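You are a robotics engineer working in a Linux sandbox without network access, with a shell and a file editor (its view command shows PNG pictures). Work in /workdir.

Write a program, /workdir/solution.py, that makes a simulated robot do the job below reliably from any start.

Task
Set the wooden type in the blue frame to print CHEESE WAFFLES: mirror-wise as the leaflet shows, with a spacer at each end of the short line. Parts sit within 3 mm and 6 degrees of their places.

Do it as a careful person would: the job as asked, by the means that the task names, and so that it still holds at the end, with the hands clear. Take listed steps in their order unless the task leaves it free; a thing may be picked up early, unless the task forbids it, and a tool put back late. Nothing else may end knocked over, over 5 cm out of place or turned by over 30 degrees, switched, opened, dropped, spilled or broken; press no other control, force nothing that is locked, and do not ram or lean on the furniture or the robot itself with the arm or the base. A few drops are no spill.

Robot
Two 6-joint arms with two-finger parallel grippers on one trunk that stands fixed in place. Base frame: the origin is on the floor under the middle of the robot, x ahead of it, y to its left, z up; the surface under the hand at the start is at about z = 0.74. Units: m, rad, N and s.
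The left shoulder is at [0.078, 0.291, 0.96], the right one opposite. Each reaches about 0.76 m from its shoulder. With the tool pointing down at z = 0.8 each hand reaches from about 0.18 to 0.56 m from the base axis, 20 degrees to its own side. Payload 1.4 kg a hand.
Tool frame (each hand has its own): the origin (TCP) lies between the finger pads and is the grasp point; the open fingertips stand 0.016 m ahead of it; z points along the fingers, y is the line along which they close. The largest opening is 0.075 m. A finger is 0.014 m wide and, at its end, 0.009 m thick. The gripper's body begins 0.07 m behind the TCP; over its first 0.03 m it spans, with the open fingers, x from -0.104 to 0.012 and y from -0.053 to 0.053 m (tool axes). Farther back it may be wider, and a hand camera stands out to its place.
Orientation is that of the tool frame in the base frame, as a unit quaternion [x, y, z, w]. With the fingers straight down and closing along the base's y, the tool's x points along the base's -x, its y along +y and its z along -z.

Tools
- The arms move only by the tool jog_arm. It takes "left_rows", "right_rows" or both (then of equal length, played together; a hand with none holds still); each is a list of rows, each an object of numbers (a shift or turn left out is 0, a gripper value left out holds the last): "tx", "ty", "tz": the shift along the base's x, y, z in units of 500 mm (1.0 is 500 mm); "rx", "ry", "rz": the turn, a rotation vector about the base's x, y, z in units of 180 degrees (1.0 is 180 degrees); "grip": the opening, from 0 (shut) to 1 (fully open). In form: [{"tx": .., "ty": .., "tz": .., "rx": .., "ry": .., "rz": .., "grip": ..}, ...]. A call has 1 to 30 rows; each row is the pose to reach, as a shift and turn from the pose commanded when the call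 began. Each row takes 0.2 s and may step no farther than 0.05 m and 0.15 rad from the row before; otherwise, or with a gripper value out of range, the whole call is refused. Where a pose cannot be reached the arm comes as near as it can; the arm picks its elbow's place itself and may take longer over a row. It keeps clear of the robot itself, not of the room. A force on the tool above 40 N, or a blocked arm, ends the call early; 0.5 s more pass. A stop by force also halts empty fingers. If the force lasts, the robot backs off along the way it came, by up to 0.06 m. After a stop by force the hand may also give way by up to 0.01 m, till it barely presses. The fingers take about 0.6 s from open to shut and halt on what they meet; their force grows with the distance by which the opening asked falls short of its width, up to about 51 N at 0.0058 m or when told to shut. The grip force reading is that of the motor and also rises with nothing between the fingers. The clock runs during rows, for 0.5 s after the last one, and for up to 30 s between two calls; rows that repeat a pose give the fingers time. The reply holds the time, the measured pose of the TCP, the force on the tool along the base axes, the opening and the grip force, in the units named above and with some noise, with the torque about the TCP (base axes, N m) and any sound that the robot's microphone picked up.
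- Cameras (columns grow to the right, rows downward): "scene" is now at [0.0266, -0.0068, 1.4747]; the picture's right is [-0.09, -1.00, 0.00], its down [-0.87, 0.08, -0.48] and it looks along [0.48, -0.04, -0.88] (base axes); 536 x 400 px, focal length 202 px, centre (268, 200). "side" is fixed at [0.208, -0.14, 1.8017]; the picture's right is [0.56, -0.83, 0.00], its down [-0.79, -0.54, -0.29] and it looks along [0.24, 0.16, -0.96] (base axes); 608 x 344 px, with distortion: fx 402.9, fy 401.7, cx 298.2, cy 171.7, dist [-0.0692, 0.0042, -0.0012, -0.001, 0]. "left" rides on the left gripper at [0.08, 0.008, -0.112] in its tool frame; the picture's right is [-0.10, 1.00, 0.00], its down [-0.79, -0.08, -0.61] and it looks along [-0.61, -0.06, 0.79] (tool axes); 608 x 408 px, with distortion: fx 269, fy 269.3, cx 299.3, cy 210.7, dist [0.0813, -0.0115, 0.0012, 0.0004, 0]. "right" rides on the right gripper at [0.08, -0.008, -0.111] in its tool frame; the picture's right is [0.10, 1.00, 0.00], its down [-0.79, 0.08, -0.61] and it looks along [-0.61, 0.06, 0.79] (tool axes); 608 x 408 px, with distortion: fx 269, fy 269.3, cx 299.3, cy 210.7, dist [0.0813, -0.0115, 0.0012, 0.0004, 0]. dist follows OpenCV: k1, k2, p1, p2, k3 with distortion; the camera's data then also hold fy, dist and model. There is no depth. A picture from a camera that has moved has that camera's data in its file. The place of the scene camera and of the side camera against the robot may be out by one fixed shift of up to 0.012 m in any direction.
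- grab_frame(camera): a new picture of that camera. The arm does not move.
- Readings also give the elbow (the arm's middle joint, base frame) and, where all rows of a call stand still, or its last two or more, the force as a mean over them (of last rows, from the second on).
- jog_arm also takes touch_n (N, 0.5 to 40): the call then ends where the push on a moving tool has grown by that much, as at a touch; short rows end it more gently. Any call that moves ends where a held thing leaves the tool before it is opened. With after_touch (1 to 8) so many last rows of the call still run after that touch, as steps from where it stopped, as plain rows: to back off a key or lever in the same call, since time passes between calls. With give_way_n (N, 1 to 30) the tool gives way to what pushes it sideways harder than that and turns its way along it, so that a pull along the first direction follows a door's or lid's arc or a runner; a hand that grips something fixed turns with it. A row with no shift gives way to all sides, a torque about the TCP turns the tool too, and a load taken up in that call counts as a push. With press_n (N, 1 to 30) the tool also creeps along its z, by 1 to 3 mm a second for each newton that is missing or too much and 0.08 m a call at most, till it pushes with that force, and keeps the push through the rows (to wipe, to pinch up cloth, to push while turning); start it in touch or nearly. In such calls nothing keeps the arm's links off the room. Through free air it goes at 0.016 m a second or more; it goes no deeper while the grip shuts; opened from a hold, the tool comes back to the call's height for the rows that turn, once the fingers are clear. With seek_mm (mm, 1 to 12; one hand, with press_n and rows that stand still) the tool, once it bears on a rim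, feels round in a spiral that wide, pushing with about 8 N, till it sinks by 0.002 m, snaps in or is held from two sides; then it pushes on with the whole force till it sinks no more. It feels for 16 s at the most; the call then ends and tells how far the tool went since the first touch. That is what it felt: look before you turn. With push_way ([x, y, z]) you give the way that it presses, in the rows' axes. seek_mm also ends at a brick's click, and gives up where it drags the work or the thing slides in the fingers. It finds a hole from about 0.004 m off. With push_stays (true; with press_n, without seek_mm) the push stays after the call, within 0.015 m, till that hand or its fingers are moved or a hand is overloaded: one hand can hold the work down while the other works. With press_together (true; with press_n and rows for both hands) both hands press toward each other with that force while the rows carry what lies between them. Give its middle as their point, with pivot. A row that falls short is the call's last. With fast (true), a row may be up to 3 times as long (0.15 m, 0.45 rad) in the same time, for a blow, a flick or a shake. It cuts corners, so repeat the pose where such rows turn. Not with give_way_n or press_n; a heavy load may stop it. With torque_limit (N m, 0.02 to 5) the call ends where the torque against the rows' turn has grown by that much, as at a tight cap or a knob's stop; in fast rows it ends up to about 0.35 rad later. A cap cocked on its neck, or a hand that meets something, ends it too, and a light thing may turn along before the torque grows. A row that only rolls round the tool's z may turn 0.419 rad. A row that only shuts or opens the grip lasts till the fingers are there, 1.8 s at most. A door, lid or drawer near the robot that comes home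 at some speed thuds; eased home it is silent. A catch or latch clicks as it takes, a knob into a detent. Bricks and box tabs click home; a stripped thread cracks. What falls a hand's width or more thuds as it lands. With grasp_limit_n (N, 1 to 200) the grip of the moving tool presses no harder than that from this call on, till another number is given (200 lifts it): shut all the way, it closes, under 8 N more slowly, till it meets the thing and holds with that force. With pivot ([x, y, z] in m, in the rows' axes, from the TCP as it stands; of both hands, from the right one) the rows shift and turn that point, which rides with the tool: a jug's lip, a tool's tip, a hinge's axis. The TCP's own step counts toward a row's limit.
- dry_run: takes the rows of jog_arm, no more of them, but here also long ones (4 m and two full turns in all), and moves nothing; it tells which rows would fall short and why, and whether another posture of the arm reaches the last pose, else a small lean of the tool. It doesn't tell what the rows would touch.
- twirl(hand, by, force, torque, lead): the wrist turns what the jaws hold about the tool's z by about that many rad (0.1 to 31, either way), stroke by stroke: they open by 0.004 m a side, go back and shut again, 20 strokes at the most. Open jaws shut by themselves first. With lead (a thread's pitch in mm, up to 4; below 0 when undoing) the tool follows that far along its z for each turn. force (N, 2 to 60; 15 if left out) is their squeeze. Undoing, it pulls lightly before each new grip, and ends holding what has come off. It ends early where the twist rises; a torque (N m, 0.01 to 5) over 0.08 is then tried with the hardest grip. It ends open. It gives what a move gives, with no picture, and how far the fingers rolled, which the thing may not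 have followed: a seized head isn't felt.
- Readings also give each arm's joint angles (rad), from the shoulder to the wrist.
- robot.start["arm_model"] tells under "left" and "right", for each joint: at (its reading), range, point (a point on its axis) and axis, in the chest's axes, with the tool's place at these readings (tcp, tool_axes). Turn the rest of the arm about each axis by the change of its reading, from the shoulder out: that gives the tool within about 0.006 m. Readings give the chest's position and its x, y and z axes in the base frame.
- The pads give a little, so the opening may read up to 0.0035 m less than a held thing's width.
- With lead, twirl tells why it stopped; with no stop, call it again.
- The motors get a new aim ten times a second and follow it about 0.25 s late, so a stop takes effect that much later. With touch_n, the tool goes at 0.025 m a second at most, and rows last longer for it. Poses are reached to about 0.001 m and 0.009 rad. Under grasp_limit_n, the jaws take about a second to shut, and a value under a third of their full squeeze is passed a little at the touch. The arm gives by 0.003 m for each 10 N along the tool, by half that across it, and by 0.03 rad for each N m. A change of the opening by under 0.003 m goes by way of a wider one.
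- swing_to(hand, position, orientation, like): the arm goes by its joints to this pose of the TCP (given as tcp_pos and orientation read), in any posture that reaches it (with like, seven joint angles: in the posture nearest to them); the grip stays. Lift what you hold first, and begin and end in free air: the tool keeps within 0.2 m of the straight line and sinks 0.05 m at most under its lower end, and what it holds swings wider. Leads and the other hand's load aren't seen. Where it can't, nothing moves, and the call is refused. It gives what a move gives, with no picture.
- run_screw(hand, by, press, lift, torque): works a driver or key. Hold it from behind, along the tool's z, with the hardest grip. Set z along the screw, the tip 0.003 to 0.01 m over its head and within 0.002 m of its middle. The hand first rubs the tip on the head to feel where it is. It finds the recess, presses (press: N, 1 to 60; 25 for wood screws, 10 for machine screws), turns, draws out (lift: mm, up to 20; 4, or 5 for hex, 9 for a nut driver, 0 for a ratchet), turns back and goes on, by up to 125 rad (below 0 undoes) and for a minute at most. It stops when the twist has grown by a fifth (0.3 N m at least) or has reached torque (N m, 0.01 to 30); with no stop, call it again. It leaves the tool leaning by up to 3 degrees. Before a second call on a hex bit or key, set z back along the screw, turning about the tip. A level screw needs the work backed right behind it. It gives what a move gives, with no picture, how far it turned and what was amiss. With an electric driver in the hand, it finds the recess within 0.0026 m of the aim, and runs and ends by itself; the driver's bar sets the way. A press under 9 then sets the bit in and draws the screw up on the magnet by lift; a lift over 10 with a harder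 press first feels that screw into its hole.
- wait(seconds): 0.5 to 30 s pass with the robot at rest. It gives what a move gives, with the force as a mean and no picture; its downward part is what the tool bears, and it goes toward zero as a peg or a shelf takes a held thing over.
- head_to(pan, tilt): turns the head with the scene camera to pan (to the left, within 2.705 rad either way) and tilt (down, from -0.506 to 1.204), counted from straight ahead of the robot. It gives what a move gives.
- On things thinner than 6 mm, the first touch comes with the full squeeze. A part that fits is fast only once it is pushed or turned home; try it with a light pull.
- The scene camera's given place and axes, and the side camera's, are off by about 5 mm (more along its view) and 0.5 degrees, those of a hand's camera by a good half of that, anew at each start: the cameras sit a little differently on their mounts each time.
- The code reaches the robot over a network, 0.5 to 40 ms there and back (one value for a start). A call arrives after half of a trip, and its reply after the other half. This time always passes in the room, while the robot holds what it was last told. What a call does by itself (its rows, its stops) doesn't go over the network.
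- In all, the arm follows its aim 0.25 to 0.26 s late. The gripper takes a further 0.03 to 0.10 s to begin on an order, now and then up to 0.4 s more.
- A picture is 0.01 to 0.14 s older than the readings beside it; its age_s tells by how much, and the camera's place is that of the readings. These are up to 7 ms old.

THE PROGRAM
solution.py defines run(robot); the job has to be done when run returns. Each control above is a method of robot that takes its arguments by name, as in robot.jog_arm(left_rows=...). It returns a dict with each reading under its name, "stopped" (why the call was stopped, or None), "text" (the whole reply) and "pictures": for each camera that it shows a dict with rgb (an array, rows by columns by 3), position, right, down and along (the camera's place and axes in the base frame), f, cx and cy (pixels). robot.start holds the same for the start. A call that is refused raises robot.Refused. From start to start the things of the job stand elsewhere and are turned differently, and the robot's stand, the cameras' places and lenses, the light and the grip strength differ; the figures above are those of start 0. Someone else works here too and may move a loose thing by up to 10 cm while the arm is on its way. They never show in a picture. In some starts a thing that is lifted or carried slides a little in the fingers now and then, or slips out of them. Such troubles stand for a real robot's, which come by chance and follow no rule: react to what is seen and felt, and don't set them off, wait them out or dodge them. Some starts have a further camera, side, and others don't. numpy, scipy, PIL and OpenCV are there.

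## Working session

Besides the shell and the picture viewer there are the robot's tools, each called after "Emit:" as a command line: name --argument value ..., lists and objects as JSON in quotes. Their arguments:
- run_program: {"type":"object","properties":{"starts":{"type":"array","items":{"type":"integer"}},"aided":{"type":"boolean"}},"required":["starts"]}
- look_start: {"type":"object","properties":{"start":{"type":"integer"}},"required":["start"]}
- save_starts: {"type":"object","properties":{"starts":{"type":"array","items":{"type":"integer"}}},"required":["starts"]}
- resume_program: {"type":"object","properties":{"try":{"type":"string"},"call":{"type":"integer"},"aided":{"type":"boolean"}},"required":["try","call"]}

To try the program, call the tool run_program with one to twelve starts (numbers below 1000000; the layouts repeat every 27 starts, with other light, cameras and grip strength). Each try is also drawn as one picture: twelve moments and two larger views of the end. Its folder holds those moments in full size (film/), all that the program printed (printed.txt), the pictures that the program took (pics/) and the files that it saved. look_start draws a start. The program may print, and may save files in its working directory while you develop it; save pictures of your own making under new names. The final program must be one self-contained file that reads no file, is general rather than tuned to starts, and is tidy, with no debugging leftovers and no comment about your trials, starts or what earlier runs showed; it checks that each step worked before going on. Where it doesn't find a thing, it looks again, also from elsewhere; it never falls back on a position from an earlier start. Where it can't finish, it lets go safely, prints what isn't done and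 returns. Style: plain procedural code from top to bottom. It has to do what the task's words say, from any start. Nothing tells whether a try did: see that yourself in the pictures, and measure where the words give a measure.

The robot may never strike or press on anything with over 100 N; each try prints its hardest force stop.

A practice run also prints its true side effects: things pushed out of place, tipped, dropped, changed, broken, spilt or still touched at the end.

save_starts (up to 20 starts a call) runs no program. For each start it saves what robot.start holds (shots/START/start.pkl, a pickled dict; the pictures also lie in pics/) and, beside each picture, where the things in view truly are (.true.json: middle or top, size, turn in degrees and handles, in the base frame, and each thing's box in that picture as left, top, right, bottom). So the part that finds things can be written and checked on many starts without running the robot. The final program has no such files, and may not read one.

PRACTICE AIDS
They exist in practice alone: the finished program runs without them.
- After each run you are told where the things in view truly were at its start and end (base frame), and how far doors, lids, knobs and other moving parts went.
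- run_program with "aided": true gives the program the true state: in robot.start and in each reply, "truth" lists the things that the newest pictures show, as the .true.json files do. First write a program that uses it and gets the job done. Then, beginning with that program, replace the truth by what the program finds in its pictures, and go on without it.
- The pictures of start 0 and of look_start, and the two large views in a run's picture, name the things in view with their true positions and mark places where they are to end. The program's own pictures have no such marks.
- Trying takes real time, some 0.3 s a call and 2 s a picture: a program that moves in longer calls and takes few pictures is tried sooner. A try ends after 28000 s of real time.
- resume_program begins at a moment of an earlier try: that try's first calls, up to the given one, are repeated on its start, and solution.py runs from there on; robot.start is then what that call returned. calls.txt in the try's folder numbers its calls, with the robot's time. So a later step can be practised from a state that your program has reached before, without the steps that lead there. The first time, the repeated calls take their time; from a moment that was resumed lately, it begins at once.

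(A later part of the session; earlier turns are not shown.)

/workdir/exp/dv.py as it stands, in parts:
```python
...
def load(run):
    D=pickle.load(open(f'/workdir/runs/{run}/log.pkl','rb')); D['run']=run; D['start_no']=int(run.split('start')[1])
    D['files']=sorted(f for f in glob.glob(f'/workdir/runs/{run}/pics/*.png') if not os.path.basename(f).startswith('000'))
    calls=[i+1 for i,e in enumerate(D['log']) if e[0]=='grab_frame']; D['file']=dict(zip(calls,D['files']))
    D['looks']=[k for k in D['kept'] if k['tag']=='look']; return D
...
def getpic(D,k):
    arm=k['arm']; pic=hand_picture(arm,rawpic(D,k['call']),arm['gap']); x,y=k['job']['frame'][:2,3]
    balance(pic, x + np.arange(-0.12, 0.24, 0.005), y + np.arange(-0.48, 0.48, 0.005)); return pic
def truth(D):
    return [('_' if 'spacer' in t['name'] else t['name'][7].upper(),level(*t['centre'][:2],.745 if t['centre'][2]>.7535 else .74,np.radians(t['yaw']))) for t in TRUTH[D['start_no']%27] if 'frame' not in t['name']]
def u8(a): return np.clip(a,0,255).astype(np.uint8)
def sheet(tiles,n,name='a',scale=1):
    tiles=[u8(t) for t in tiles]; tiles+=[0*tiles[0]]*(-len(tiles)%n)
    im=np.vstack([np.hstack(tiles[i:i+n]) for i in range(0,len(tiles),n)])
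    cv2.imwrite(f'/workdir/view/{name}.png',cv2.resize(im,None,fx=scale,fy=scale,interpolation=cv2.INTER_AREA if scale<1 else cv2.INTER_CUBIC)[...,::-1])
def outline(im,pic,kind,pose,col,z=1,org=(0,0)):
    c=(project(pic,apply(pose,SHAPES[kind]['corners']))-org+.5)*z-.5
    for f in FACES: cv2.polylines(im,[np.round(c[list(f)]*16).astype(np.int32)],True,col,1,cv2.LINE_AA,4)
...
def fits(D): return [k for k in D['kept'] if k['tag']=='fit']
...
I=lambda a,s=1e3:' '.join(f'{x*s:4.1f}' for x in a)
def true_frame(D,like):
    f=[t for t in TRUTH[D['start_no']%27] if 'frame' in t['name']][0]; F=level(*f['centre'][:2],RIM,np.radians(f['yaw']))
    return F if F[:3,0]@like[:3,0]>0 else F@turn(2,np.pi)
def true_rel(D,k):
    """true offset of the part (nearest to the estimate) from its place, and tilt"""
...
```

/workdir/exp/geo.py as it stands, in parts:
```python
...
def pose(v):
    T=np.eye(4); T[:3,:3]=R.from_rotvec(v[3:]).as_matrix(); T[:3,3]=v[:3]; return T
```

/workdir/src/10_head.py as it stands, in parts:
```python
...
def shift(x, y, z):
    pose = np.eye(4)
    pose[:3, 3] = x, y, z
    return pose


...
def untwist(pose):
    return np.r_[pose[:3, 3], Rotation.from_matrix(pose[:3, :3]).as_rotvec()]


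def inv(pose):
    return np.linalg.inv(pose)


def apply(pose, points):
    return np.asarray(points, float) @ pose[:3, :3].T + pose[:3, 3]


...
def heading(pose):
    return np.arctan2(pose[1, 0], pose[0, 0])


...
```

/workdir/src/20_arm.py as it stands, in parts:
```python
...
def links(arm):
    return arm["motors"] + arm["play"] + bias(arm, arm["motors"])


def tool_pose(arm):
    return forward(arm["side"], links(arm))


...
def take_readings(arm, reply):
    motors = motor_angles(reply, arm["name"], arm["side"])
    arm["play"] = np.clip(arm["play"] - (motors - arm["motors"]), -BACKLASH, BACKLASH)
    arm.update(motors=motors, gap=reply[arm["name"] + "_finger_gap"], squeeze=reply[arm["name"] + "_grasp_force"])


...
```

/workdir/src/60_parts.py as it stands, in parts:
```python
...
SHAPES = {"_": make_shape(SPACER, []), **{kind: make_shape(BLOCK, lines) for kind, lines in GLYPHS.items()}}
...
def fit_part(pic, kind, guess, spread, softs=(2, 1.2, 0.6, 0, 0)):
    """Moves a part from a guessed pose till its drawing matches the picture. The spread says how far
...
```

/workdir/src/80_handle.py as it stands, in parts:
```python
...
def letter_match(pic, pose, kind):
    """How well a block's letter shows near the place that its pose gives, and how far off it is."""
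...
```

```bash
cd /workdir && cat exp/dv.py && cat exp/v1.py && cat exp/t_plan.py && ls runs | tail -15
```

```text
import pickle,glob,sys,os,json,time
import numpy as np
np.set_printoptions(precision=2,suppress=True,linewidth=220,legacy='1.25')
def note(*a): pass
def keep(*a,**k): pass
exec(''.join(open(f).read() for f in sorted(glob.glob('/workdir/src/[0-9]*.py'))))
TRUTH=pickle.load(open('/workdir/exp/truth.pkl','rb'))
def load(run):
    D=pickle.load(open(f'/workdir/runs/{run}/log.pkl','rb')); D['run']=run; D['start_no']=int(run.split('start')[1])
    D['files']=sorted(f for f in glob.glob(f'/workdir/runs/{run}/pics/*.png') if not os.path.basename(f).startswith('000'))
    calls=[i+1 for i,e in enumerate(D['log']) if e[0]=='grab_frame']; D['file']=dict(zip(calls,D['files']))
    D['looks']=[k for k in D['kept'] if k['tag']=='look']; return D
def rawpic(D,call):
    p=list(D['log'][call-1][2]['pictures'].values())[0]; return dict(p,rgb=cv2.imread(D['file'][call])[...,::-1].copy())
def getpic(D,k):
    arm=k['arm']; pic=hand_picture(arm,rawpic(D,k['call']),arm['gap']); x,y=k['job']['frame'][:2,3]
    balance(pic, x + np.arange(-0.12, 0.24, 0.005), y + np.arange(-0.48, 0.48, 0.005)); return pic
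def truth(D):
    return [('_' if 'spacer' in t['name'] else t['name'][7].upper(),level(*t['centre'][:2],.745 if t['centre'][2]>.7535 else .74,np.radians(t['yaw']))) for t in TRUTH[D['start_no']%27] if 'frame' not in t['name']]
def u8(a): return np.clip(a,0,255).astype(np.uint8)
def sheet(tiles,n,name='a',scale=1):
    tiles=[u8(t) for t in tiles]; tiles+=[0*tiles[0]]*(-len(tiles)%n)
    im=np.vstack([np.hstack(tiles[i:i+n]) for i in range(0,len(tiles),n)])
    cv2.imwrite(f'/workdir/view/{name}.png',cv2.resize(im,None,fx=scale,fy=scale,interpolation=cv2.INTER_AREA if scale<1 else cv2.INTER_CUBIC)[...,::-1])
def outline(im,pic,kind,pose,col,z=1,org=(0,0)):
    c=(project(pic,apply(pose,SHAPES[kind]['corners']))-org+.5)*z-.5
    for f in FACES: cv2.polylines(im,[np.round(c[list(f)]*16).astype(np.int32)],True,col,1,cv2.LINE_AA,4)
def fit_tile(D,k,half=70,z=3,draw=True):
    pic=getpic(D,k); P=k['fit']['pose'] if k['fit'] else k['guess']; u=project(pic,apply(P,[0,0,.01])); org=np.round(u).astype(int)-half
    im=cv2.resize(u8(cv2.getRectSubPix(pic['rgb'],(2*half,2*half),tuple(org+half-.5))),None,fx=z,fy=z,interpolation=cv2.INTER_CUBIC)
    if draw: outline(im,pic,k['kind'],P,(0,255,0),z,org)
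    cv2.putText(im,str(k['call']),(4,14),0,.5,(255,255,0)); return im
def fits(D): return [k for k in D['kept'] if k['tag']=='fit']
def moves(D):
    """per jog: side, commanded joint rows, motors before/after, call number"""
    cmd={}; mot={n:motor_angles(D['start'],n,s) for n,s in (('left',1),('right',-1))}; out=[]
    for i,(name,k,r) in enumerate(D['log']):
        if isinstance(r,str) or name=='grab_frame': continue
        if name=='swing_to':
            P=shift(*k['position']); P[:3,:3]=Rotation.from_quat(k['orientation']).as_matrix(); cmd[k['hand']]=P
        if name=='jog_arm':
            n='left' if 'left_rows' in k else 'right'; s=1 if n=='left' else -1
            if cmd.get(n) is not None:
                Ps=[cmd[n]]
                for row in k[n+'_rows']:
                    P=twist([0,0,0]+[row[a]*np.pi for a in ('rx','ry','rz')])@cmd[n]; P[:3,3]=cmd[n][:3,3]+[row[a]*.5 for a in ('tx','ty','tz')]; Ps.append(P)
                cmd[n]=None if r['stopped'] else Ps[-1]
                if not r['stopped']: out.append(dict(call=i+1,side=s,cmd=inverse(s,np.array(Ps)),q0=mot[n],q1=motor_angles(r,n,s),force=np.array(r[n+'_force']),gap=r[n+'_finger_gap']))
        for n,s in (('left',1),('right',-1)):
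            if n+'_joint angles' in r: mot[n]=motor_angles(r,n,s)
    return out
I=lambda a,s=1e3:' '.join(f'{x*s:4.1f}' for x in a)
def true_frame(D,like):
    f=[t for t in TRUTH[D['start_no']%27] if 'frame' in t['name']][0]; F=level(*f['centre'][:2],RIM,np.radians(f['yaw']))
    return F if F[:3,0]@like[:3,0]>0 else F@turn(2,np.pi)
def true_rel(D,k):
    """true offset of the part (nearest to the estimate) from its place, and tilt"""
    T=[t for t in D['log'][k['call']-1][2].get('truth',[]) if 'frame' not in t['name']]
    if not T: return np.zeros(3)*np.nan,0
    F=true_frame(D,k['frame']); h=np.array((0,0,.0117 if k['kind']!='_' else .01))
    e=apply(inv(k['frame'])@k['guess'],h); T=[t for t in T if ('spacer' in t['name'])==(k['kind']=='_')] or T
    t=min(T,key=lambda t:np.linalg.norm(apply(inv(F),t['centre'])-e))
    return apply(inv(F@k['place']['pose']),t['centre'])-h,t['tilt']
from dv import *
T=[]; run=sys.argv[1]
for a in sys.argv[2:]:
    s,c=map(int,a.split(':')); D=load(f'{run}_start{s}')
    k=[k for k in fits(D) if k['stage']=='hover' and k['call']<=c][-1]
    im=fit_tile(D,k,half=75,z=2); P=k['fit']['pose'] if k['fit'] else k['guess']
    tr=[t for t in D['log'][k['call']-1][2].get('truth',[]) if 'frame' not in t['name']]
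    t=min(tr,key=lambda t:np.linalg.norm(np.array(t['centre'][:2])-P[:2,3]))
    cv2.putText(im,f"{s} {k['kind']} {t['name'][:8]} {np.linalg.norm(np.array(t['centre'][:2])-P[:2,3])*1e3:.0f}mm",(40,14),0,.5,(255,255,0)); T.append(im)
sheet(T,4)
from dv import *
class R:
    def head_to(s,**k): pass
    def grab_frame(s,camera): return dict(pictures=dict(scene=s.p))
def mkjob(s):
    r=R(); D=pickle.load(open(f'../runs/007_start{s}/log.pkl','rb')); r.p=D['scene']; r.start=load('008_start5')['start'] if 0 else START
    job=dict(arms=[make_arm(r,'left',1),make_arm(r,'right',-1)],parts=[],failed=[]); see_room(r,job,0)
    t=[t for t in TRUTH[s] if 'frame' in t['name']][0]; e=np.r_[np.array(t['centre'][:2])-job['frame'][:2,3],0]
    job.update(frame=shift(*e)@job['frame'],leaflet=shift(*e)@job['leaflet'],trays=[(shift(*e)@p,h) for p,h in job['trays']])
    job['parts']=[dict(kind=k,pose=P,score=.95) for k,P in truth(dict(start_no=s))]
    return job
START=load('008_start5')['start']
if __name__=='__main__':
  for s in map(int,sys.argv[1:]):
    job=mkjob(s); out=[]; t0=time.time()
    for place in make_places():
        txt=place['kind']+':'
        for n in range(3):
            p=choose(job,place)
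            if p is None: txt+='NONE'; break
            T=p['grip']['tool']; txt+=f"{p['arm']['name'][0]}{np.degrees(np.arcsin(T[2,0])):.0f}"+(f"({p['cost']:.1f})" if p['cost']>1.5 else '')
            if p['direct']: job['parts']=[q for q in job['parts'] if q is not p['part']]; break
            p['part']['pose']=best_stopover(job,p['arm'],p['grip'],p['part'],p['pose'][:3,3],*stopovers(job,place,p['part']))[1]; txt+='>'
        out.append(txt)
    print(s,round(time.time()-t0),' '.join(out))
015_start5
015_start8
015_start9
016_start108
016_start31
016_start32
016_start35
016_start36
016_start37
016_start39
016_start42
016_start43
016_start44
016_start49
016_start51
```

```bash
cd /workdir && grep -v "settle\|edge" runs/016_start37/notes.txt | tail -42 | cut -c1-170; echo; grep -v "settle\|edge" runs/016_start31/notes.txt | sed -n 1,200p | cut -c1-150 | tail -60
```

```text
[217 394s] PLAN E left False 1.2273 0.0 0.0
[220 404s]   pinpoint 0.91 [  3.   0.  -3. -30.]
[224 410s]   gripped 26.6 [ 2.5  0.5  2.7 -1.1 -4.6  3.1]
[230 421s] PLAN E right True 0.198 -16.0 0.0
[233 428s]   pinpoint 0.94 [-1.  1. -2.  4.]
[237 435s]   gripped 27.0 [ 1.4  1.   3.2  0.5 -6.7  1.4]
[241 440s]   held 0.85 [ -0.4  -0.2  -1.3 -16.8 -40.9  32.8]
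[241 440s]   frame [ 0.3  0.2  0.1 -7.4 -0.8 -0.6]
[251 461s]   in place E 0.93 0.0 0.0
[251 461s] PLAN _ left True 0.7003 -24.0 0.0
[254 469s]   pinpoint 0.75 [ 4. -1. -2. 40.]
[260 477s]   gripped 26.8 [ 2.  -1.3  1.8 -3.  -8.2 -1.3]
[264 484s]   held 0.8 [ -2.6  -0.2  -0.2  -5.6  70.7 -32.2]
[264 484s]   frame [ 1.7  0.8  0.1 -4.1 -0.8  5.4]
[274 505s]   in place _ 0.9 -1.2 0.1
[274 505s] PLAN W left False 7.956 -53.0 0.525
[276 509s]   pinpoint 0.81 [-4.  1. -2. 88.]
[281 517s]   gripped 0.1 [ 2.2 -0.4  4.6  3.5 -8.2 -4.7]
[281 517s] BADGRIP
[283 521s] PLAN W left False 7.7847 -53.0 0.525
[285 523s] not seen W [0.6955 0.029  0.74  ]
[298 546s] map A0.95 S0.93 W0.92 E0.90
[337 627s] map F0.96 P0.95 L0.94 F0.97 L0.83 S0.94 A0.95 U0.88 E0.94 O0.93 W0.93
[374 701s] map _0.63 W0.95 E0.94 F0.96 U0.95 O0.94 A0.95 F0.96 S0.94 L0.95 P0.91
[376 706s]   in place _ 0.9 -0.3 -0.1
[376 706s]   in place C 0.93 0.0 0.0
[376 706s]   in place H 0.95 0.0 0.0
[376 706s]   in place E 0.96 0.0 0.0
[376 706s]   in place E 0.96 0.0 0.0
[376 706s]   in place S 0.92 0.0 0.0
[376 706s]   in place E 0.94 0.0 0.0
[376 706s]   in place _ 0.9 0.6 0.0
[376 706s]   in place W 0.05 1.0 9.0
[376 706s]   in place A -0.1 7.0 -9.0
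[376 706s]   in place F 0.31 9.0 1.0
[376 706s]   in place F 0.3 9.0 1.0
[376 706s]   in place L 0.35 9.0 -9.0
[376 706s]   in place E 0.18 7.0 1.0
[376 706s]   in place S 0.49 1.0 -5.0
[377 708s] leads [ -5. -32. -16. -14. -17. -16.   8.  24.  12.  11.  15.  17.]
[378 712s] leads [ -6. -28. -14. -20. -15. -12.   6.  21.  17.   7.  13.  12.]
[378 712s] cpu 117.0894

[219 395s]   frame [ 0.  -0.  -0.6  2.5 -2.8  0.5]
[229 416s]   in place E 0.83 -2.0 0.0
[229 416s] PLAN _ right False 2.4226 0.0 0.0
[231 422s]   pinpoint 0.71 [ -1.   7.  -2. 320.]
[231 422s] PLAN _ right False 1.936 -11.0 0.0
[233 430s]   pinpoint 0.79 [  3.   5.  -2. 320.]
[233 430s] PLAN _ right False 2.2917 -11.0 0.0
[235 437s]   pinpoint 0.8 [  1.   2.  -2. 120.]
[239 444s]   gripped 0.1 [ 0.9  0.9  2.6 -0.2 -2.1  2.2]
[239 444s] BADGRIP
[241 447s] PLAN _ right False 2.8893 -32.0 0.0
[243 453s]   pinpoint 0.73 [-11.   4.  -2. 240.]
[247 459s]   gripped 0.0 [-0.  -0.6  1.1  0.   2.1 -4.6]
[247 459s] BADGRIP
[249 462s] PLAN _ right True 1.8918 -16.0 0.0
[251 470s]   pinpoint 0.58 [ -13.   -4.   -2. -320.]
[251 470s] not seen _ [ 0.4664 -0.1997  0.745 ]
[257 481s] map P0.97 S0.93 F0.92
[257 481s] PLAN _ left False 7.6316 -53.0 -0.7
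[260 492s]   pinpoint 0.6 [  2.  -4.  -2. -40.]
[260 492s] not seen _ [0.6832 0.3068 0.74  ]
[266 500s] map _0.88
[266 500s] PLAN _ left False 8.4571 -53.0 -0.7
[268 504s]   pinpoint 0.58 [  0.  -3.  -2. -40.]
[268 504s] not seen _ [0.6824 0.3059 0.74  ]
[274 517s] map _0.88
[274 517s] PLAN _ left False 9.3471 -53.0 -0.7
[276 525s]   pinpoint 0.6 [  0.  -6.  -2. -40.]
[276 525s] not seen _ [0.6839 0.307  0.74  ]
[282 536s] map 
[321 612s] map _0.89 E0.94 F0.94 _0.63 A0.96 W0.95 O0.95 U0.93 F0.96 P0.90 L0.96 S0.93
[321 612s] PLAN _ left False 3.2402 -11.0 0.35
[324 627s]   pinpoint 0.67 [  11.    4.   -2. -280.]
[324 627s] PLAN _ left False 2.0578 -11.0 0.0
[326 636s]   pinpoint 0.7 [   7.  -12.   -2. -280.]
[326 636s] PLAN _ left False 2.9536 -32.0 0.175
[328 644s]   pinpoint 0.7 [   2.    6.   -2. -320.]
[328 644s] PLAN _ right False 2.5075 -32.0 0.0
[331 658s]   pinpoint 0.85 [  -2.   13.   -2. -280.]
[331 658s] PLAN _ left False 2.4642 -11.0 0.0
[334 673s]   pinpoint 0.8 [   2.   -2.   -2. -240.]
[338 680s]   gripped 26.7 [0.1 0.7 0.6 2.6 3.  1.2]
[346 695s]   in place _ 0.9 -0.6 0.3
[346 695s]   in place C 0.95 0.0 0.0
[346 695s]   in place H 0.91 0.0 0.0
[346 695s]   in place E 0.88 0.0 0.0
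[346 695s]   in place E 0.89 -1.0 -1.0
[346 695s]   in place S 0.91 0.0 0.0
[346 695s]   in place E 0.89 -2.0 0.0
[346 695s]   in place _ 0.37 -1.7 3.0
[346 695s]   in place W 0.31 2.0 8.0
[346 695s]   in place A 0.22 -5.0 9.0
[346 695s]   in place F 0.35 9.0 5.0
[346 695s]   in place F 0.33 9.0 5.0
[346 695s]   in place L -0.06 -1.0 -9.0
[346 695s]   in place E 0.16 -5.0 -5.0
[346 695s]   in place S 0.24 -9.0 -1.0
[347 699s] leads [ -7. -30. -26. -12. -16. -18.   5.  30.  13.  15.  15.  16.]
[348 700s] leads [ -6. -30. -12. -16. -18. -16.   5.  24.  15.  10.  14.  17.]
[348 700s] cpu 140.6433
```

```bash
cd /workdir/exp && cat > z1.py <<'EOF'
from dv import *
T=[]
for s,c in ((37,276),(37,285),(31,260),(31,276)):
    D=load(f'016_start{s}')
    k=[k for k in fits(D) if k['stage']=='hover' and k['call']<=c][-1]
    pic=getpic(D,k); im=u8(pic['rgb']).copy()
    outline(im,pic,k['kind'],k['guess'],(255,0,0))
    if k['fit']: outline(im,pic,k['kind'],k['fit']['pose'],(0,255,0))
    T.append(im)
    tr=[t for t in D['log'][k['call']-1][2].get('truth',[]) if 'frame' not in t['name']]
    t=min(tr,key=lambda t:np.linalg.norm(np.array(t['centre'][:2])-k['guess'][:2,3]))
    print(s,c,t['name'],t['centre'],t['yaw'],k['guess'][:3,3]*1e3,np.degrees(heading(k['guess'])),k['job']['frame'][:3,3]*1e3,true_frame(D,k['job']['frame'])[:3,3]*1e3, links(k['arm']))
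sheet(T,2)
for s in range(27):
    out=[]
    for kind,P in truth(dict(start_no=s)):
        if kind in 'OUP': continue
        x,y=P[:2,3]; r=min(np.hypot(x-.06,y-.3),np.hypot(x-.06,y+.3))
        if r>.58 or x<.25: out.append(f"{kind}({x:.3f},{y:.3f},{np.degrees(heading(P)):.0f}) r{r:.3f}")
    print(s,*out)
EOF
python3 z1.py
```

```text
37 276 letter w block [0.702, 0.024, 0.752] 118.0 [700.39  26.93 740.  ] 114.00000000000001 [447.08 -88.55 762.  ] [447. -88. 762.] [-0.36  1.26  0.62  0.34  0.2   0.16]
37 285 letter w block [0.713, 0.012, 0.752] 164.0 [695.48  28.98 740.  ] 119.02252447096446 [447.08 -88.55 762.  ] [447. -88. 762.] [-0.38  1.21  0.73  0.28  0.13  0.1 ]
31 260 metal spacer [0.666, 0.327, 0.75] -95.0 [683.23 306.83 740.  ] 84.0 [425.14 -23.73 762.  ] [425. -10. 762.] [0.16 1.11 0.86 0.52 0.72 0.71]
31 276 metal spacer [0.666, 0.327, 0.75] -95.0 [683.88 306.96 740.  ] 84.0 [425.14 -23.73 762.  ] [425. -10. 762.] [0.16 1.12 0.86 0.52 0.72 0.72]
0
1 L(0.649,-0.310,-35) r0.589
2 S(0.226,-0.190,-37) r0.199 F(0.221,-0.039,123) r0.307 S(0.219,-0.257,-43) r0.165 _(0.244,-0.137,15) r0.246
3 E(0.601,0.031,-125) r0.604 W(0.612,0.092,67) r0.590
4 _(0.666,0.327,-95) r0.607
5 E(0.217,-0.256,-97) r0.163 W(0.212,0.205,10) r0.179 E(0.248,0.364,157) r0.199
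6
7
8 W(0.245,0.161,-132) r0.231 F(0.229,-0.071,-171) r0.285
9 C(0.642,-0.007,-135) r0.652 A(0.666,0.111,-6) r0.635 _(0.675,0.217,-82) r0.621
10 W(0.702,0.024,118) r0.699 A(0.621,0.098,-68) r0.596
11
12 C(0.666,-0.355,-58) r0.608 E(0.618,-0.004,164) r0.632 A(0.647,0.064,-143) r0.633 F(0.634,-0.213,-149) r0.581 E(0.618,-0.069,127) r0.604
13 H(0.605,-0.040,131) r0.604 S(0.611,0.103,29) r0.585
14 W(0.593,0.042,-36) r0.592 _(0.618,-0.037,-89) r0.617
15 S(0.662,-0.081,-45) r0.641 E(0.669,-0.160,169) r0.625 S(0.709,-0.484,176) r0.675
16 E(0.223,-0.405,-44) r0.194 _(0.224,-0.309,-73) r0.164
17 E(0.242,-0.175,140) r0.221 E(0.627,0.140,3) r0.589
18 A(0.245,0.099,-94) r0.273 F(0.238,-0.002,178) r0.347 _(0.215,-0.124,64) r0.235
19 E(0.622,-0.102,98) r0.596 _(0.608,0.033,-1) r0.610
20
21
22 H(0.658,-0.317,-159) r0.598 W(0.655,-0.118,-43) r0.622 A(0.627,-0.024,82) r0.631 L(0.630,-0.186,20) r0.581 _(0.665,0.250,3) r0.607
23
24
25 H(0.219,-0.227,169) r0.175 L(0.220,-0.082,-155) r0.270 E(0.238,-0.033,-74) r0.321 _(0.228,-0.273,-39) r0.170
26 F(0.642,-0.315,-132) r0.582 _(0.658,0.194,-82) r0.607
```

View /workdir/view/a.png

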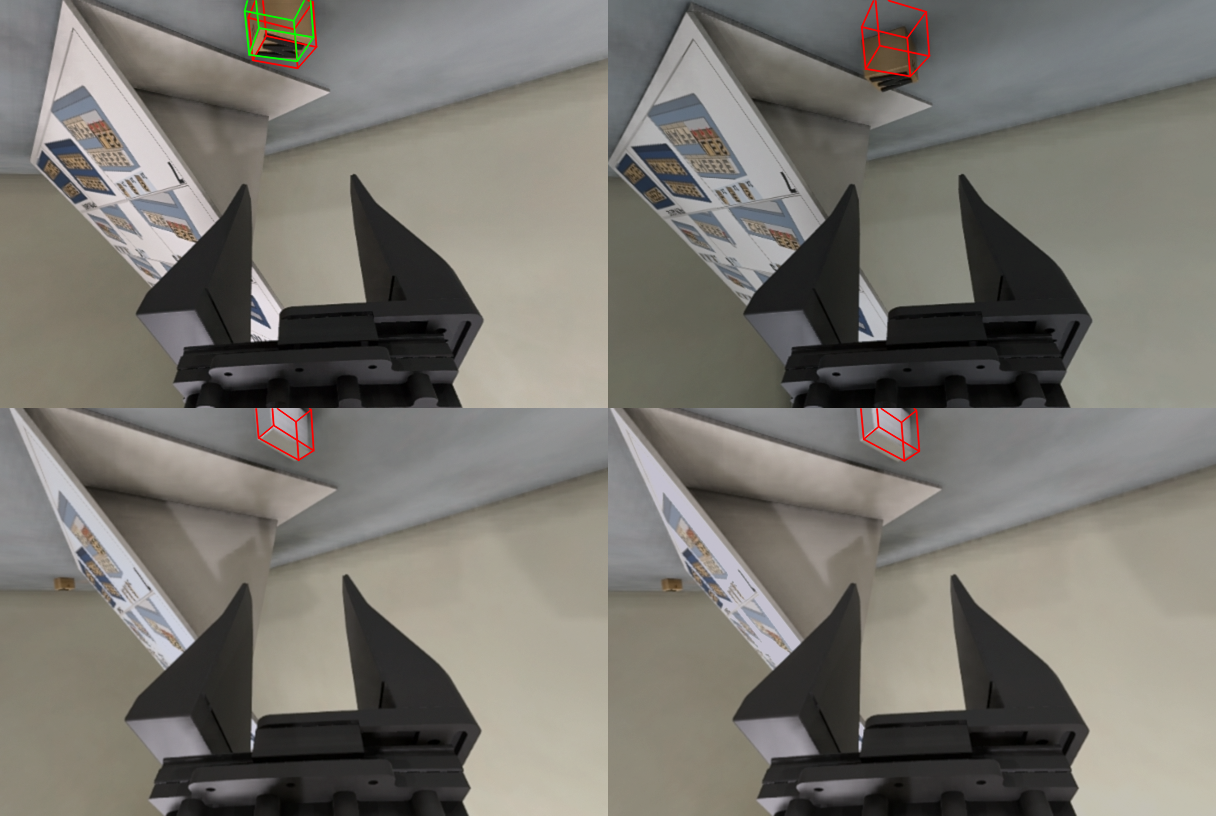

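```bash
cd /workdir && for f in runs/01[56]_start*/notes.txt; do awk '/PLAN/{p=$0} /gripped/{split(p,a," "); if (a[9]!="0.0" && a[9]!="") print FILENAME, a[4], a[8], a[9], $4}' $f; done | sed 's/runs.//; s/.notes.txt//' | column -c 200; cd exp; python3 sm.py 016 -b | cut -c1-210 | head -40
```

```text
108:314 Wr -9 w+1 dz  5 bias  0.3 -1.1 -2.9 | z 4 -5 -6 -8 -10 -7 -8 22 | y -5 -4 -0 2 0 1 1 4 | x -4 -6 -5 -5 -6 -0 -2 -5 | OUT
32:249 _r-17 w-1 dz -2 bias -0.8  0.5  0.3 | z 7 -9 -7 -4 -3 16 | y -3 -5 -0 0 -1 2 | x 3 0 1 1 1 -1 | OUT
32:258 _r-17 w+1 dz -2 bias -1.2  1.0 -0.3 | z 6 -8 -7 -4 -3 16 | y -6 -4 -1 2 1 -2 | x 3 0 0 0 -0 -3 | OUT
32:272 _r-17 w+1 dz -2 bias -1.7  0.7  0.7 | z 5 -9 -8 -3 -3 18 | y -3 -2 -1 2 1 -1 | x 2 0 1 -0 -0 -3 | OUT
36:211 Er -9 w-1 dz -3 bias -0.1 -1.4  1.1 | z 4 -9 -6 -6 -5 16 | y -4 -4 -3 -0 -1 2 | x -6 -5 -5 -6 -6 -7 | OUT
36:378 Ar -9 w-1 dz -2 bias -1.1 -0.3 -0.3 | z 3 -10 -8 -8 -7 19 | y -2 -1 -1 1 -1 -1 | x -6 -4 -5 -8 -8 -11 | OUT
42:236 Sr-24 w-1 dz -5 bias  2.7 -1.3  1.4 | z 7 -6 -3 -6 -7 -1 -2 19 | y -4 -2 0 0 -1 -4 -3 -2 | x -6 -5 -6 -7 -7 -1 -4 -5 | OUT
42:244 Sr-24 w-1 dz -5 bias  3.0 -0.9  1.6 | z 4 -5 -1 -2 22 | y -5 -6 -0 5 -0 | x -5 -4 -6 -7 -9 | OUT
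42:253 Sr-24 w-1 dz -5 bias  2.5 -1.0  0.8 | z 5 -5 -3 -2 -3 17 | y -3 -1 0 4 4 2 | x -6 -6 -6 -7 -7 -10 | OUT
42:344 _r-24 w-1 dz -2 bias  5.0 -3.0  6.6 | z 10 -12 -6 -8 -8 22 | y -5 -8 1 5 4 -3 | x -2 -4 -6 -6 -6 -10 | OUT
42:351 _r-24 w-1 dz -2 bias  5.3 -2.4  7.0 | z 9 -11 -6 26 | y -6 -8 6 -6 | x -2 -6 -6 -10 | OUT
42:359 _r-24 w-1 dz -2 bias  5.1 -3.1  6.4 | z 8 -12 -6 -8 23 | y -3 -5 2 6 -1 | x -2 -4 -6 -6 -9 | OUT
42:380 _r-24 w-1 dz -2 bias  2.2 -1.4  0.9 | z 8 -8 -4 -2 -3 22 | y -3 -5 0 2 2 0 | x 0 -3 -3 -3 -3 -5 | OUT
42:391 _r-24 w-1 dz -2 bias  1.9 -1.4  1.1 | z 9 -8 -1 -7 -9 -1 -2 33 | y -6 -6 -1 0 -1 -4 -4 -8 | x -1 -3 -4 -4 -3 -2 -4 -9 | OUT
42:400 _r-24 w-1 dz -2 bias  2.0 -1.6  1.4 | z 11 -8 -0 -2 -2 25 | y -4 -1 1 3 2 -2 | x 0 -2 -4 -4 -4 -7 | OUT
43:312 _r  0 w-1 dz -2 bias -0.9 -0.5  1.0 | z -3 0 6 12 | y -4 -6 14 -1 | x 1 -1 -2 -1 | OUT
43:319 _r  0 w+1 dz -2 bias -0.3  0.3  1.5 | z -3 -2 1 15 | y -2 -4 16 2 | x 2 -0 -0 -0 | OUT
43:326 _r  0 w-1 dz -2 bias  0.4 -0.2  0.3 | z -4 -1 3 11 | y -2 -4 14 0 | x 2 -0 -1 0 | OUT
44:148 _r -0 w-1 dz -2 bias -0.9  0.5  0.1 | z 7 -8 -5 -10 -10 -11 -10 | y -7 -2 -0 1 -2 -1 -3 | x -5 -5 -5 -6 -7 2 1 | END -0.9 t7
44:335 Wr -0 w-1 dz  3 bias -0.8 -0.0 -1.4 | z 6 -7 -4 -9 -9 -10 -10 | y -6 -3 1 1 -1 -0 -2 | x -7 -2 -5 -7 -8 1 1 | END -0.0 t6
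44:407 Ar  0 w+1 dz  2 bias  2.5 -1.1 -3.4 | z 4 -4 -6 -8 -11 -9 -10 | y -2 -3 -1 1 -0 0 0 | x -5 -6 -5 -5 -6 -2 -3 | END -0.2 t6
49:492 Er -0 w-1 dz -3 bias  1.1 -0.8  1.9 | z 6 -3 -2 -3 20 | y -6 -5 5 4 -1 | x -6 -5 -4 -5 -9 | OUT
49:500 Er -0 w-1 dz -3 bias  0.9 -0.2  2.0 | z 6 -3 -2 -2 20 | y -8 -6 5 4 0 | x -6 -5 -4 -5 -8 | OUT
49:507 Er -0 w-1 dz -3 bias  1.3 -0.2  1.3 | z 6 -3 -2 21 | y -5 -3 6 -2 | x -6 -4 -5 -8 | OUT
180 attempts 24 bad; bias mean [ 0.46 -0.36  0.49] std [1.51 0.75 1.64]bash: column: command not found
```

```bash
cd /workdir && for f in runs/01[56]_start*/notes.txt; do awk '/PLAN/{p=$0} /gripped/{split(p,a," "); if (a[9]!="0.0" && a[9]!="") printf "%s %s %s %s | ", a[4], a[8], a[9], $4}' $f; done; echo; cd exp; cat sm.py; python3 sm.py 016 | awk '{print substr($2,2,1)}' | sort | uniq -c; ls ../runs/016_start44; python3 sm.py 016 | grep "^44:" | cut -c1-160
```

```text
E 0.0 0.175 21.0 | W -45.0 -0.7 58.8 | W -45.0 -0.7 34.0 | W -45.0 0.525 56.1 | W -45.0 -0.7 33.6 | W -45.0 0.525 56.5 | W -45.0 -0.7 34.1 | W -45.0 0.525 55.9 | W -45.0 -0.7 34.1 | W -45.0 0.525 55.8 | W -45.0 -0.7 34.1 | W -45.0 -0.7 58.2 | W -45.0 -0.7 58.2 | F -39.0 0.35 26.6 | C -49.0 0.175 20.8 | W -53.0 0.525 0.1 | A -39.0 0.175 20.7 | S -39.0 -0.175 20.9 | E 17.0 -0.7 37.8 | E 17.0 -0.7 33.8 | W -39.0 -0.175 21.0 | A -45.0 -0.35 20.6 | 
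"""one line per insertion attempt; -b: only the odd ones"""
from dv import *
import re
args=[a for a in sys.argv[1:] if a[0]!='-']; ALL=[]
for run in [os.path.basename(r) for a in args for r in sorted(glob.glob(f'/workdir/runs/{a}*'))]:
    D=load(run); K=[k for k in D['kept'] if k['tag'] in('fit','in')]
    E=[(int(m[1]),np.array(m[2].split(),float)) for m in (re.match(r'\[(\d+) \d+s\] +edge (.*)',l) for l in open(f'/workdir/runs/{run}/notes.txt')) if m]
    hov=None
    for i,k in enumerate(K):
        if k.get('stage')=='hover': hov=k
        if k['tag']=='in':
            a=K[i-1]; h=np.array((0,0,.0117 if k['kind']!='_' else .01))
            est=apply(inv(a['frame']@a['place']['pose'])@a['guess'],h)-h; bias=true_rel(D,a)[0]-est
            T=a['arm']['name'][0]; pitch=np.degrees(np.arcsin((inv(a['guess'])@tool_pose(a['arm']))[0,2]))
            e=[v for c,v in E if a['call']<c<=k['call']]
            dz=(hov['fit']['pose'][2,3]-hov['guess'][2,3]) if hov['fit'] else np.nan
            hf=untwist(inv(a['guess'])@a['fit']['pose'])[[0,2,4]] if a['fit'] else np.zeros(3)
            line=f"{run[9:]}:{k['call']} {k['kind']}{T}{pitch:3.0f} w{k['wall']:+d} dz{dz*1e3:3.0f} bias {I(bias)} | z {' '.join(f'{v[2]:.0f}' for v in e)} | y {' '.join(f'{v[1]:.0f}' for v in e)} | x {' '.join(f'{v[0]:.0f}' for v in e)}"
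            bad=not k['entered']
            if k['entered'] and i+1<len(K):
                s=K[i+1]; tr,tilt=true_rel(D,s); line+=f" | END {I(tr[:1])} t{tilt}"; bad=tilt>3 or abs(tr[2])>.002
            else: line+=' | OUT'
            ALL.append(dict(bias=bias,dz=dz,e=e,bad=bad,kind=k['kind'],hf=hf,run=run,fz=a['frame'][2,3]-RIM,last=k['place']['last'],end=tr[0] if k['entered'] else np.nan))
            if bad or '-b' not in sys.argv: print(line)
pickle.dump(ALL,open('/workdir/exp/ins.pkl','wb'))
B=np.array([a['bias'] for a in ALL])*1e3; print(len(ALL),'attempts',sum(a['bad'] for a in ALL),'bad; bias mean',np.nanmean(B,0),'std',np.nanstd(B,0))
     39 l
    141 r
      1 t
calls.txt
film
film.png
log.pkl
notes.txt
pics
printed.txt
solution.py
44:148 _r -0 w-1 dz -2 bias -0.9  0.5  0.1 | z 7 -8 -5 -10 -10 -11 -10 | y -7 -2 -0 1 -2 -1 -3 | x -5 -5 -5 -6 -7 2 1 | END -0.9 t7
44:168 Cr -0 w-1 dz -3 bias  0.0 -0.7  1.8 | z 6 -9 -7 -11 -11 -12 -11 | y -5 -3 -1 1 -1 -1 -3 | x -6 -3 -5 -6 -7 1 -0 | END -0.5 t0
44:189 Hr -8 w-1 dz -2 bias  0.8 -0.4  1.5 | z 5 -10 -8 -12 -12 -12 -12 | y -5 -2 -1 0 -1 -1 -2 | x -7 -4 -6 -7 -8 -1 -2 | END -0.9 t0
44:209 Er -0 w-1 dz -1 bias  0.1 -0.5  1.3 | z 5 -8 -7 -10 -10 -11 -10 | y -5 -3 0 1 -1 -1 -1 | x -6 -4 -6 -8 -9 0 -1 | END -0.9 t0
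44:243 Er  0 w-1 dz -1 bias  2.6 -0.1  1.7 | z 5 -9 -7 -11 -12 -12 -12 | y -4 -3 -1 1 -1 -1 -2 | x -6 -5 -6 -9 -9 -3 -4 | END -0.1 t0
44:263 Sr  0 w-1 dz  1 bias -0.3  0.3 -1.5 | z 6 -6 -5 -9 -9 -9 -8 | y -5 -4 1 1 -2 -1 -2 | x -7 -4 -6 -8 -10 -0 -1 | END -0.3 t0
44:283 Er 18 w-1 dz -5 bias  2.9 -1.4  3.4 | z 1 -9 -9 -11 -11 -11 -11 | y -4 -4 -0 1 -0 -1 -1 | x -6 -5 -5 -8 -6 -0 -1 | END -0.5 t0
44:314 _r  9 w-1 dz -2 bias  0.3  0.2  0.6 | z -0 -8 -12 -11 -12 -12 -11 | y -6 -7 0 2 -0 -1 -0 | x 0 0 -0 -2 -0 0 -1 | END -0.3 t0
44:335 Wr -0 w-1 dz  3 bias -0.8 -0.0 -1.4 | z 6 -7 -4 -9 -9 -10 -10 | y -6 -3 1 1 -1 -0 -2 | x -7 -2 -5 -7 -8 1 1 | END -0.0 t6
44:370 Wr  0 w-1 dz -2 bias  0.7  0.8 -3.7 | z 6 -6 -5 -8 -9 -10 -9 | y -6 -2 2 2 -1 1 -0 | x -6 -8 -6 -7 -7 0 -1 | END -1.0 t0
44:407 Ar  0 w+1 dz  2 bias  2.5 -1.1 -3.4 | z 4 -4 -6 -8 -11 -9 -10 | y -2 -3 -1 1 -0 0 0 | x -5 -6 -5 -5 -6 -2 -3 | END -0.2 t6
44:431 Fr -0 w-1 dz -5 bias  2.7 -1.3  2.9 | z 5 -8 -6 -10 -11 -11 -11 | y -5 -3 0 1 -1 -1 -1 | x -6 -4 -4 -8 -8 -3 -3 | END -0.3 t0
44:452 Fr-16 w-1 dz -0 bias  3.2 -0.4  1.7 | z 7 -11 -8 -12 -12 -10 -12 | y -6 -3 -1 -1 -2 -2 -2 | x -7 -3 -6 -9 -8 -2 -4 | END -0.5 t0
44:474 Lr -8 w-1 dz -2 bias  4.0 -0.3  1.5 | z 6 -9 -6 -11 -11 -11 -11 | y -5 -3 -0 0 -1 -1 -1 | x -6 -4 -7 -8 -9 -4 -5 | END -0.7 t0
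44:508 Er  0 w-1 dz -1 bias  0.3 -0.5  0.2 | z 5 -9 -6 -12 -12 -11 -12 | y -5 -3 0 2 -1 -0 -0 | x -6 -4 -4 -6 -8 0 -1 | END  0.1 t0
44:528 Sr-16 w-1 dz -1 bias  3.1 -0.2 -1.6 | z 9 -6 -2 -8 -8 -7 -8 | y -6 -6 2 0 -2 -1 -2 | x -1 -2 -2 -4 -5 -2 -4 | END -0.1 t0
```

```bash
cd /workdir/exp && cat > z2.py <<'EOF'
from dv import *
for run in sorted(glob.glob(f'/workdir/runs/{sys.argv[1]}*')):
    D=load(os.path.basename(run)); hist={}
    for i,e in enumerate(D['log']):
        if e[0]=='grab_frame':
            for t in e[2].get('truth',[]):
                if t.get('tilt',0)>2 and t['centre'][2]<.768: hist.setdefault((t['name'],round(t['centre'][0],2),round(t['centre'][1],2)),[]).append((i+1,t['tilt'],t['centre'][2]))
    print(D['run'],len(D['log']))
    for k,v in hist.items(): print('   ',k,v[0],v[-1],len(v))
EOF
python3 z2.py 016; python3 - <<'EOF'
from dv import *
D=load('016_start44'); print([e[2]['truth'] for e in D['log'] if e[0]=='grab_frame'][-1][:3])
EOF
```

```text
016_start108 508
016_start31 348
016_start32 419
    ('letter e block', 0.31, 0.06) (252, 7, 0.765) (289, 7, 0.765) 6
016_start35 449
016_start36 552
    ('letter w block', 0.46, -0.13) (381, 6, 0.765) (381, 6, 0.765) 1
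016_start37 378
016_start39 544
016_start42 638
016_start43 577
016_start44 535
    ('metal spacer', 0.38, -0.26) (151, 7, 0.764) (161, 7, 0.764) 3
    ('letter w block', 0.33, -0.25) (338, 6, 0.765) (342, 6, 0.765) 3
    ('letter a block', 0.33, -0.23) (410, 6, 0.765) (424, 6, 0.765) 5
016_start49 560
016_start51 495
[{'name': 'type frame', 'centre': [0.362, -0.188, 0.751], 'size': [0.188, 0.116, 0.022], 'yaw': 82.0, 'tilt': 0, 'foot_top_z': [0.74, 0.762]}, {'name': 'letter c block', 'centre': [0.381, -0.247, 0.764], 'size': [0.022, 0.028, 0.023], 'yaw': -98.0, 'tilt': 0, 'foot_top_z': [0.752, 0.775]}, {'name': 'letter h block', 'centre': [0.384, -0.226, 0.764], 'size': [0.022, 0.028, 0.023], 'yaw': -98.0, 'tilt': 0, 'foot_top_z': [0.752, 0.775]}]
```

```bash
cd /workdir/exp && cat > z3.py <<'EOF'
from dv import *
import re
rows=[]
for run in sorted(glob.glob(f'/workdir/runs/{sys.argv[1]}*')):
    D=load(os.path.basename(run)); K=[k for k in D['kept'] if k['tag'] in('fit','in')]
    N={int(m[1]):m[2] for m in (re.match(r'\[(\d+) \d+s\] +in place (.*)',l) for l in open(run+'/notes.txt')) if m}
    for i,k in enumerate(K):
        if k['tag']=='in' and k['entered']:
            a=K[i-1]; s=K[i+1]; arm=dict(a['arm']); held=inv(tool_pose(arm))@a['guess']; out=[]
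            for c in range(k['call']-4,k['call']+2):
                r=D['log'][c-1][2]; take_readings(arm,r)
                P=inv(a['frame']@a['place']['pose'])@tool_pose(arm)@held
                out.append(-k['wall']*np.degrees(untwist(P)[3]))
            gaps=[D['log'][c-1][2][arm['name']+'_finger_gap']*1e3 for c in range(k['call']-5,k['call']+1)]
            tr,tilt=true_rel(D,s); rows.append((tilt,out))
            if tilt>2 or np.random.rand()<.06: print(D['run'][9:],k['call'],k['kind'],'w',k['wall'],'tilt',tilt,'lean',I(out,1),'gap',I(gaps,1),'true',I(tr),'|',N.get(s['call']),'q6',round(arm['motors'][5],2))
A=np.array([o for t,o in rows if t<=2]); print(A.mean(0),A.std(0))
EOF
python3 z3.py 016
```

```text
108 378 A w -1 tilt 0 lean 18.9  2.9  0.7  0.1  0.3 -0.0 gap 26.6 26.6 26.6 26.6 26.6 26.6 true -0.5 -0.0  0.3 | A 0.89 0.0 0.0 q6 -0.91
32 126 H w -1 tilt 0 lean 19.3  2.7  0.4  0.5  0.3 -0.5 gap 26.8 26.8 26.8 26.8 26.8 26.8 true -0.1 -0.9  0.3 | H 0.88 -1.0 -1.0 q6 1.76
32 147 E w -1 tilt 0 lean 18.7  2.1 -0.2 -0.1 -0.5 -0.1 gap 27.1 27.1 27.1 27.1 27.1 27.1 true -0.6  0.2  0.3 | E 0.84 -2.0 0.0 q6 0.23
35 146 H w -1 tilt 0 lean 19.0  2.5  0.7  0.2  0.2  0.8 gap 26.7 26.8 26.8 26.8 26.8 26.7 true -0.3 -0.0  0.3 | H 0.9 0.0 0.0 q6 -0.76
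36 510 E w -1 tilt 0 lean 18.6  2.7  0.4 -0.1 -0.4  0.4 gap 26.5 26.5 26.5 26.5 26.5 26.5 true -0.8  0.2  0.3 | E 0.91 -2.0 0.0 q6 0.86
39 247 S w -1 tilt 0 lean 18.8  3.0  0.8 -0.2  0.1  0.3 gap 26.7 26.7 26.7 26.7 26.7 26.7 true -0.6 -0.1  0.3 | S 0.94 0.0 0.0 q6 -1.71
43 100 _ w 1 tilt 0 lean 18.6  2.6  0.9  0.7  0.2  0.2 gap 26.4 26.4 26.4 26.4 26.4 26.4 true -0.9 -0.4  0.0 | _ 0.9 -0.5 -0.3 q6 0.1
43 430 F w 1 tilt 0 lean 18.3  3.0  1.7  1.0  0.2  0.2 gap 26.9 26.9 26.9 26.9 26.9 26.9 true  0.1 -0.4  0.3 | F 0.93 0.0 0.0 q6 0.24
44 148 _ w -1 tilt 7 lean 19.1  2.2  0.3  0.6  0.3  1.1 gap 26.5 26.5 26.5 26.5 26.5 26.5 true -0.9  0.3  2.0 | _ 0.83 -0.3 0.8 q6 1.67
44 209 E w -1 tilt 0 lean 19.1  2.7  0.7  0.5  0.2 -0.9 gap 26.6 26.6 26.6 26.6 26.5 26.5 true -0.9 -0.2  0.3 | E 0.86 0.0 0.0 q6 -1.06
44 335 W w -1 tilt 6 lean 19.0  2.5  0.5  0.1  0.1  0.7 gap 26.7 26.7 26.7 26.7 26.7 26.7 true -0.0  1.1  1.3 | W 0.87 -2.0 2.0 q6 -1.14
44 407 A w 1 tilt 6 lean 19.3  2.9  1.2  0.0  0.6  0.2 gap 26.8 26.8 26.8 26.8 26.8 26.8 true -0.2  1.0  1.3 | A 0.89 0.0 2.0 q6 1.79
49 311 W w -1 tilt 0 lean 19.1  2.6  0.5 -0.4 -0.1  0.5 gap 26.7 26.7 26.7 26.7 26.7 26.7 true -0.7 -0.5  0.3 | W 0.87 0.0 0.0 q6 1.24
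51 454 E w -1 tilt 0 lean 18.0  1.7  0.2 -0.0 -0.0  0.5 gap 26.8 26.8 26.8 26.8 26.8 26.8 true -0.1 -0.7  0.3 | E 0.91 0.0 0.0 q6 0.0
[18.82  2.67  0.57  0.24  0.15  0.31] [0.51 0.39 0.4  0.55 0.34 0.6 ]
```

```bash
cd /workdir/exp && cat > z4.py <<'EOF'
from dv import *
R=[]
for run in sorted(glob.glob(f'/workdir/runs/{sys.argv[1]}*')):
    D=load(os.path.basename(run))
    for k in fits(D):
        if k['stage']!='seated': continue
        pic=getpic(D,k); pose=k['frame']@k['place']['pose']; kind=k['kind']; tr,tilt=true_rel(D,k)
        x=0
        if kind!='_': s,x,y=letter_match(pic,pose,kind)
        fit=fit_part(pic,kind,pose@shift(x,0,0),(.002,.0015,.0005,.06,.005,.02),(1.2,.6,0,0))
        if not fit: print('none',run,k['call']); continue
        rel=inv(pose)@fit['pose']; top=apply(rel,(0,0,SHAPES[kind]['size'][2])); w=untwist(rel)
        R.append((kind,tilt,top[1]*1e3,np.degrees(w[3]),tr[1]*1e3,fit['explained'],top[0]*1e3-tr[0]*1e3,D['run'][9:],k['call']))
for r in R:
    if r[1]>2 or abs(r[2])>1.0 or r[0]=='_': print(r[0],r[1],I(r[2:7],1),*r[7:])
for sp in (0,1):
    A=np.array([r[2:7] for r in R if r[1]<=2 and (r[0]=='_')==sp]); print(len(A),A.mean(0),A.std(0))
EOF
time python3 z4.py 016
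```

```text
_ 0  0.0 -1.2 -0.2  0.9 -0.4 108 89
_ 0 -0.2 -1.5 -0.7  0.9  0.2 108 295
_ 0 -0.6  2.8 -0.4  0.9  0.0 31 91
_ 0  0.0 -0.1 -0.6  0.9  0.4 32 88
_ 0  0.6 -3.1  0.7  0.7  0.7 32 299
_ 0  0.1 -0.4 -0.0  0.9  0.6 35 92
_ 0 -0.0 -0.7  0.0  0.7  0.7 35 253
_ 0  0.5  0.3 -0.7  1.0  1.3 36 95
_ 0  0.2 -0.9 -0.3  0.7 -0.1 36 310
_ 0 -0.5  0.1  0.0  0.9  0.0 37 91
_ 0  0.2 -1.7  0.7  0.7 -1.2 37 274
_ 0  0.2 -0.7  0.5  0.9  0.4 39 98
_ 0  0.2 -2.1 -1.2  0.7  0.6 39 321
_ 0  0.1 -1.6 -0.2  0.9  0.0 42 95
_ 0 -0.2 -0.3 -0.7  0.7  1.7 42 425
_ 0 -0.7  3.4 -0.4  0.9  0.2 43 103
_ 0 -0.0 -1.2  0.1  0.8  0.6 43 357
_ 7  0.8 -2.6  0.3  0.9  0.4 44 151
_ 0  0.1 -2.1  0.5  0.9  0.6 44 317
W 6  1.2 -2.6  1.1  0.8 -1.8 44 338
A 6  1.4 -5.0  1.0  0.9  0.5 44 410
_ 0 -0.2 -0.3 -1.0  0.8  0.5 49 96
_ 0  0.2 -1.0  1.2  0.7  0.0 49 278
_ 0  0.1 -1.5  0.4  1.0  0.0 51 94
_ 0 -0.1 -1.4 -0.7  0.7 -0.1 51 279
134 [ 0.16 -0.47 -0.12  0.79  0.03] [0.29 0.95 0.44 0.12 0.71]
22 [-0.   -0.7  -0.14  0.83  0.31] [0.31 1.43 0.59 0.11 0.56]
real	0m30.886s
user	0m30.056s
sys	0m0.377s
```

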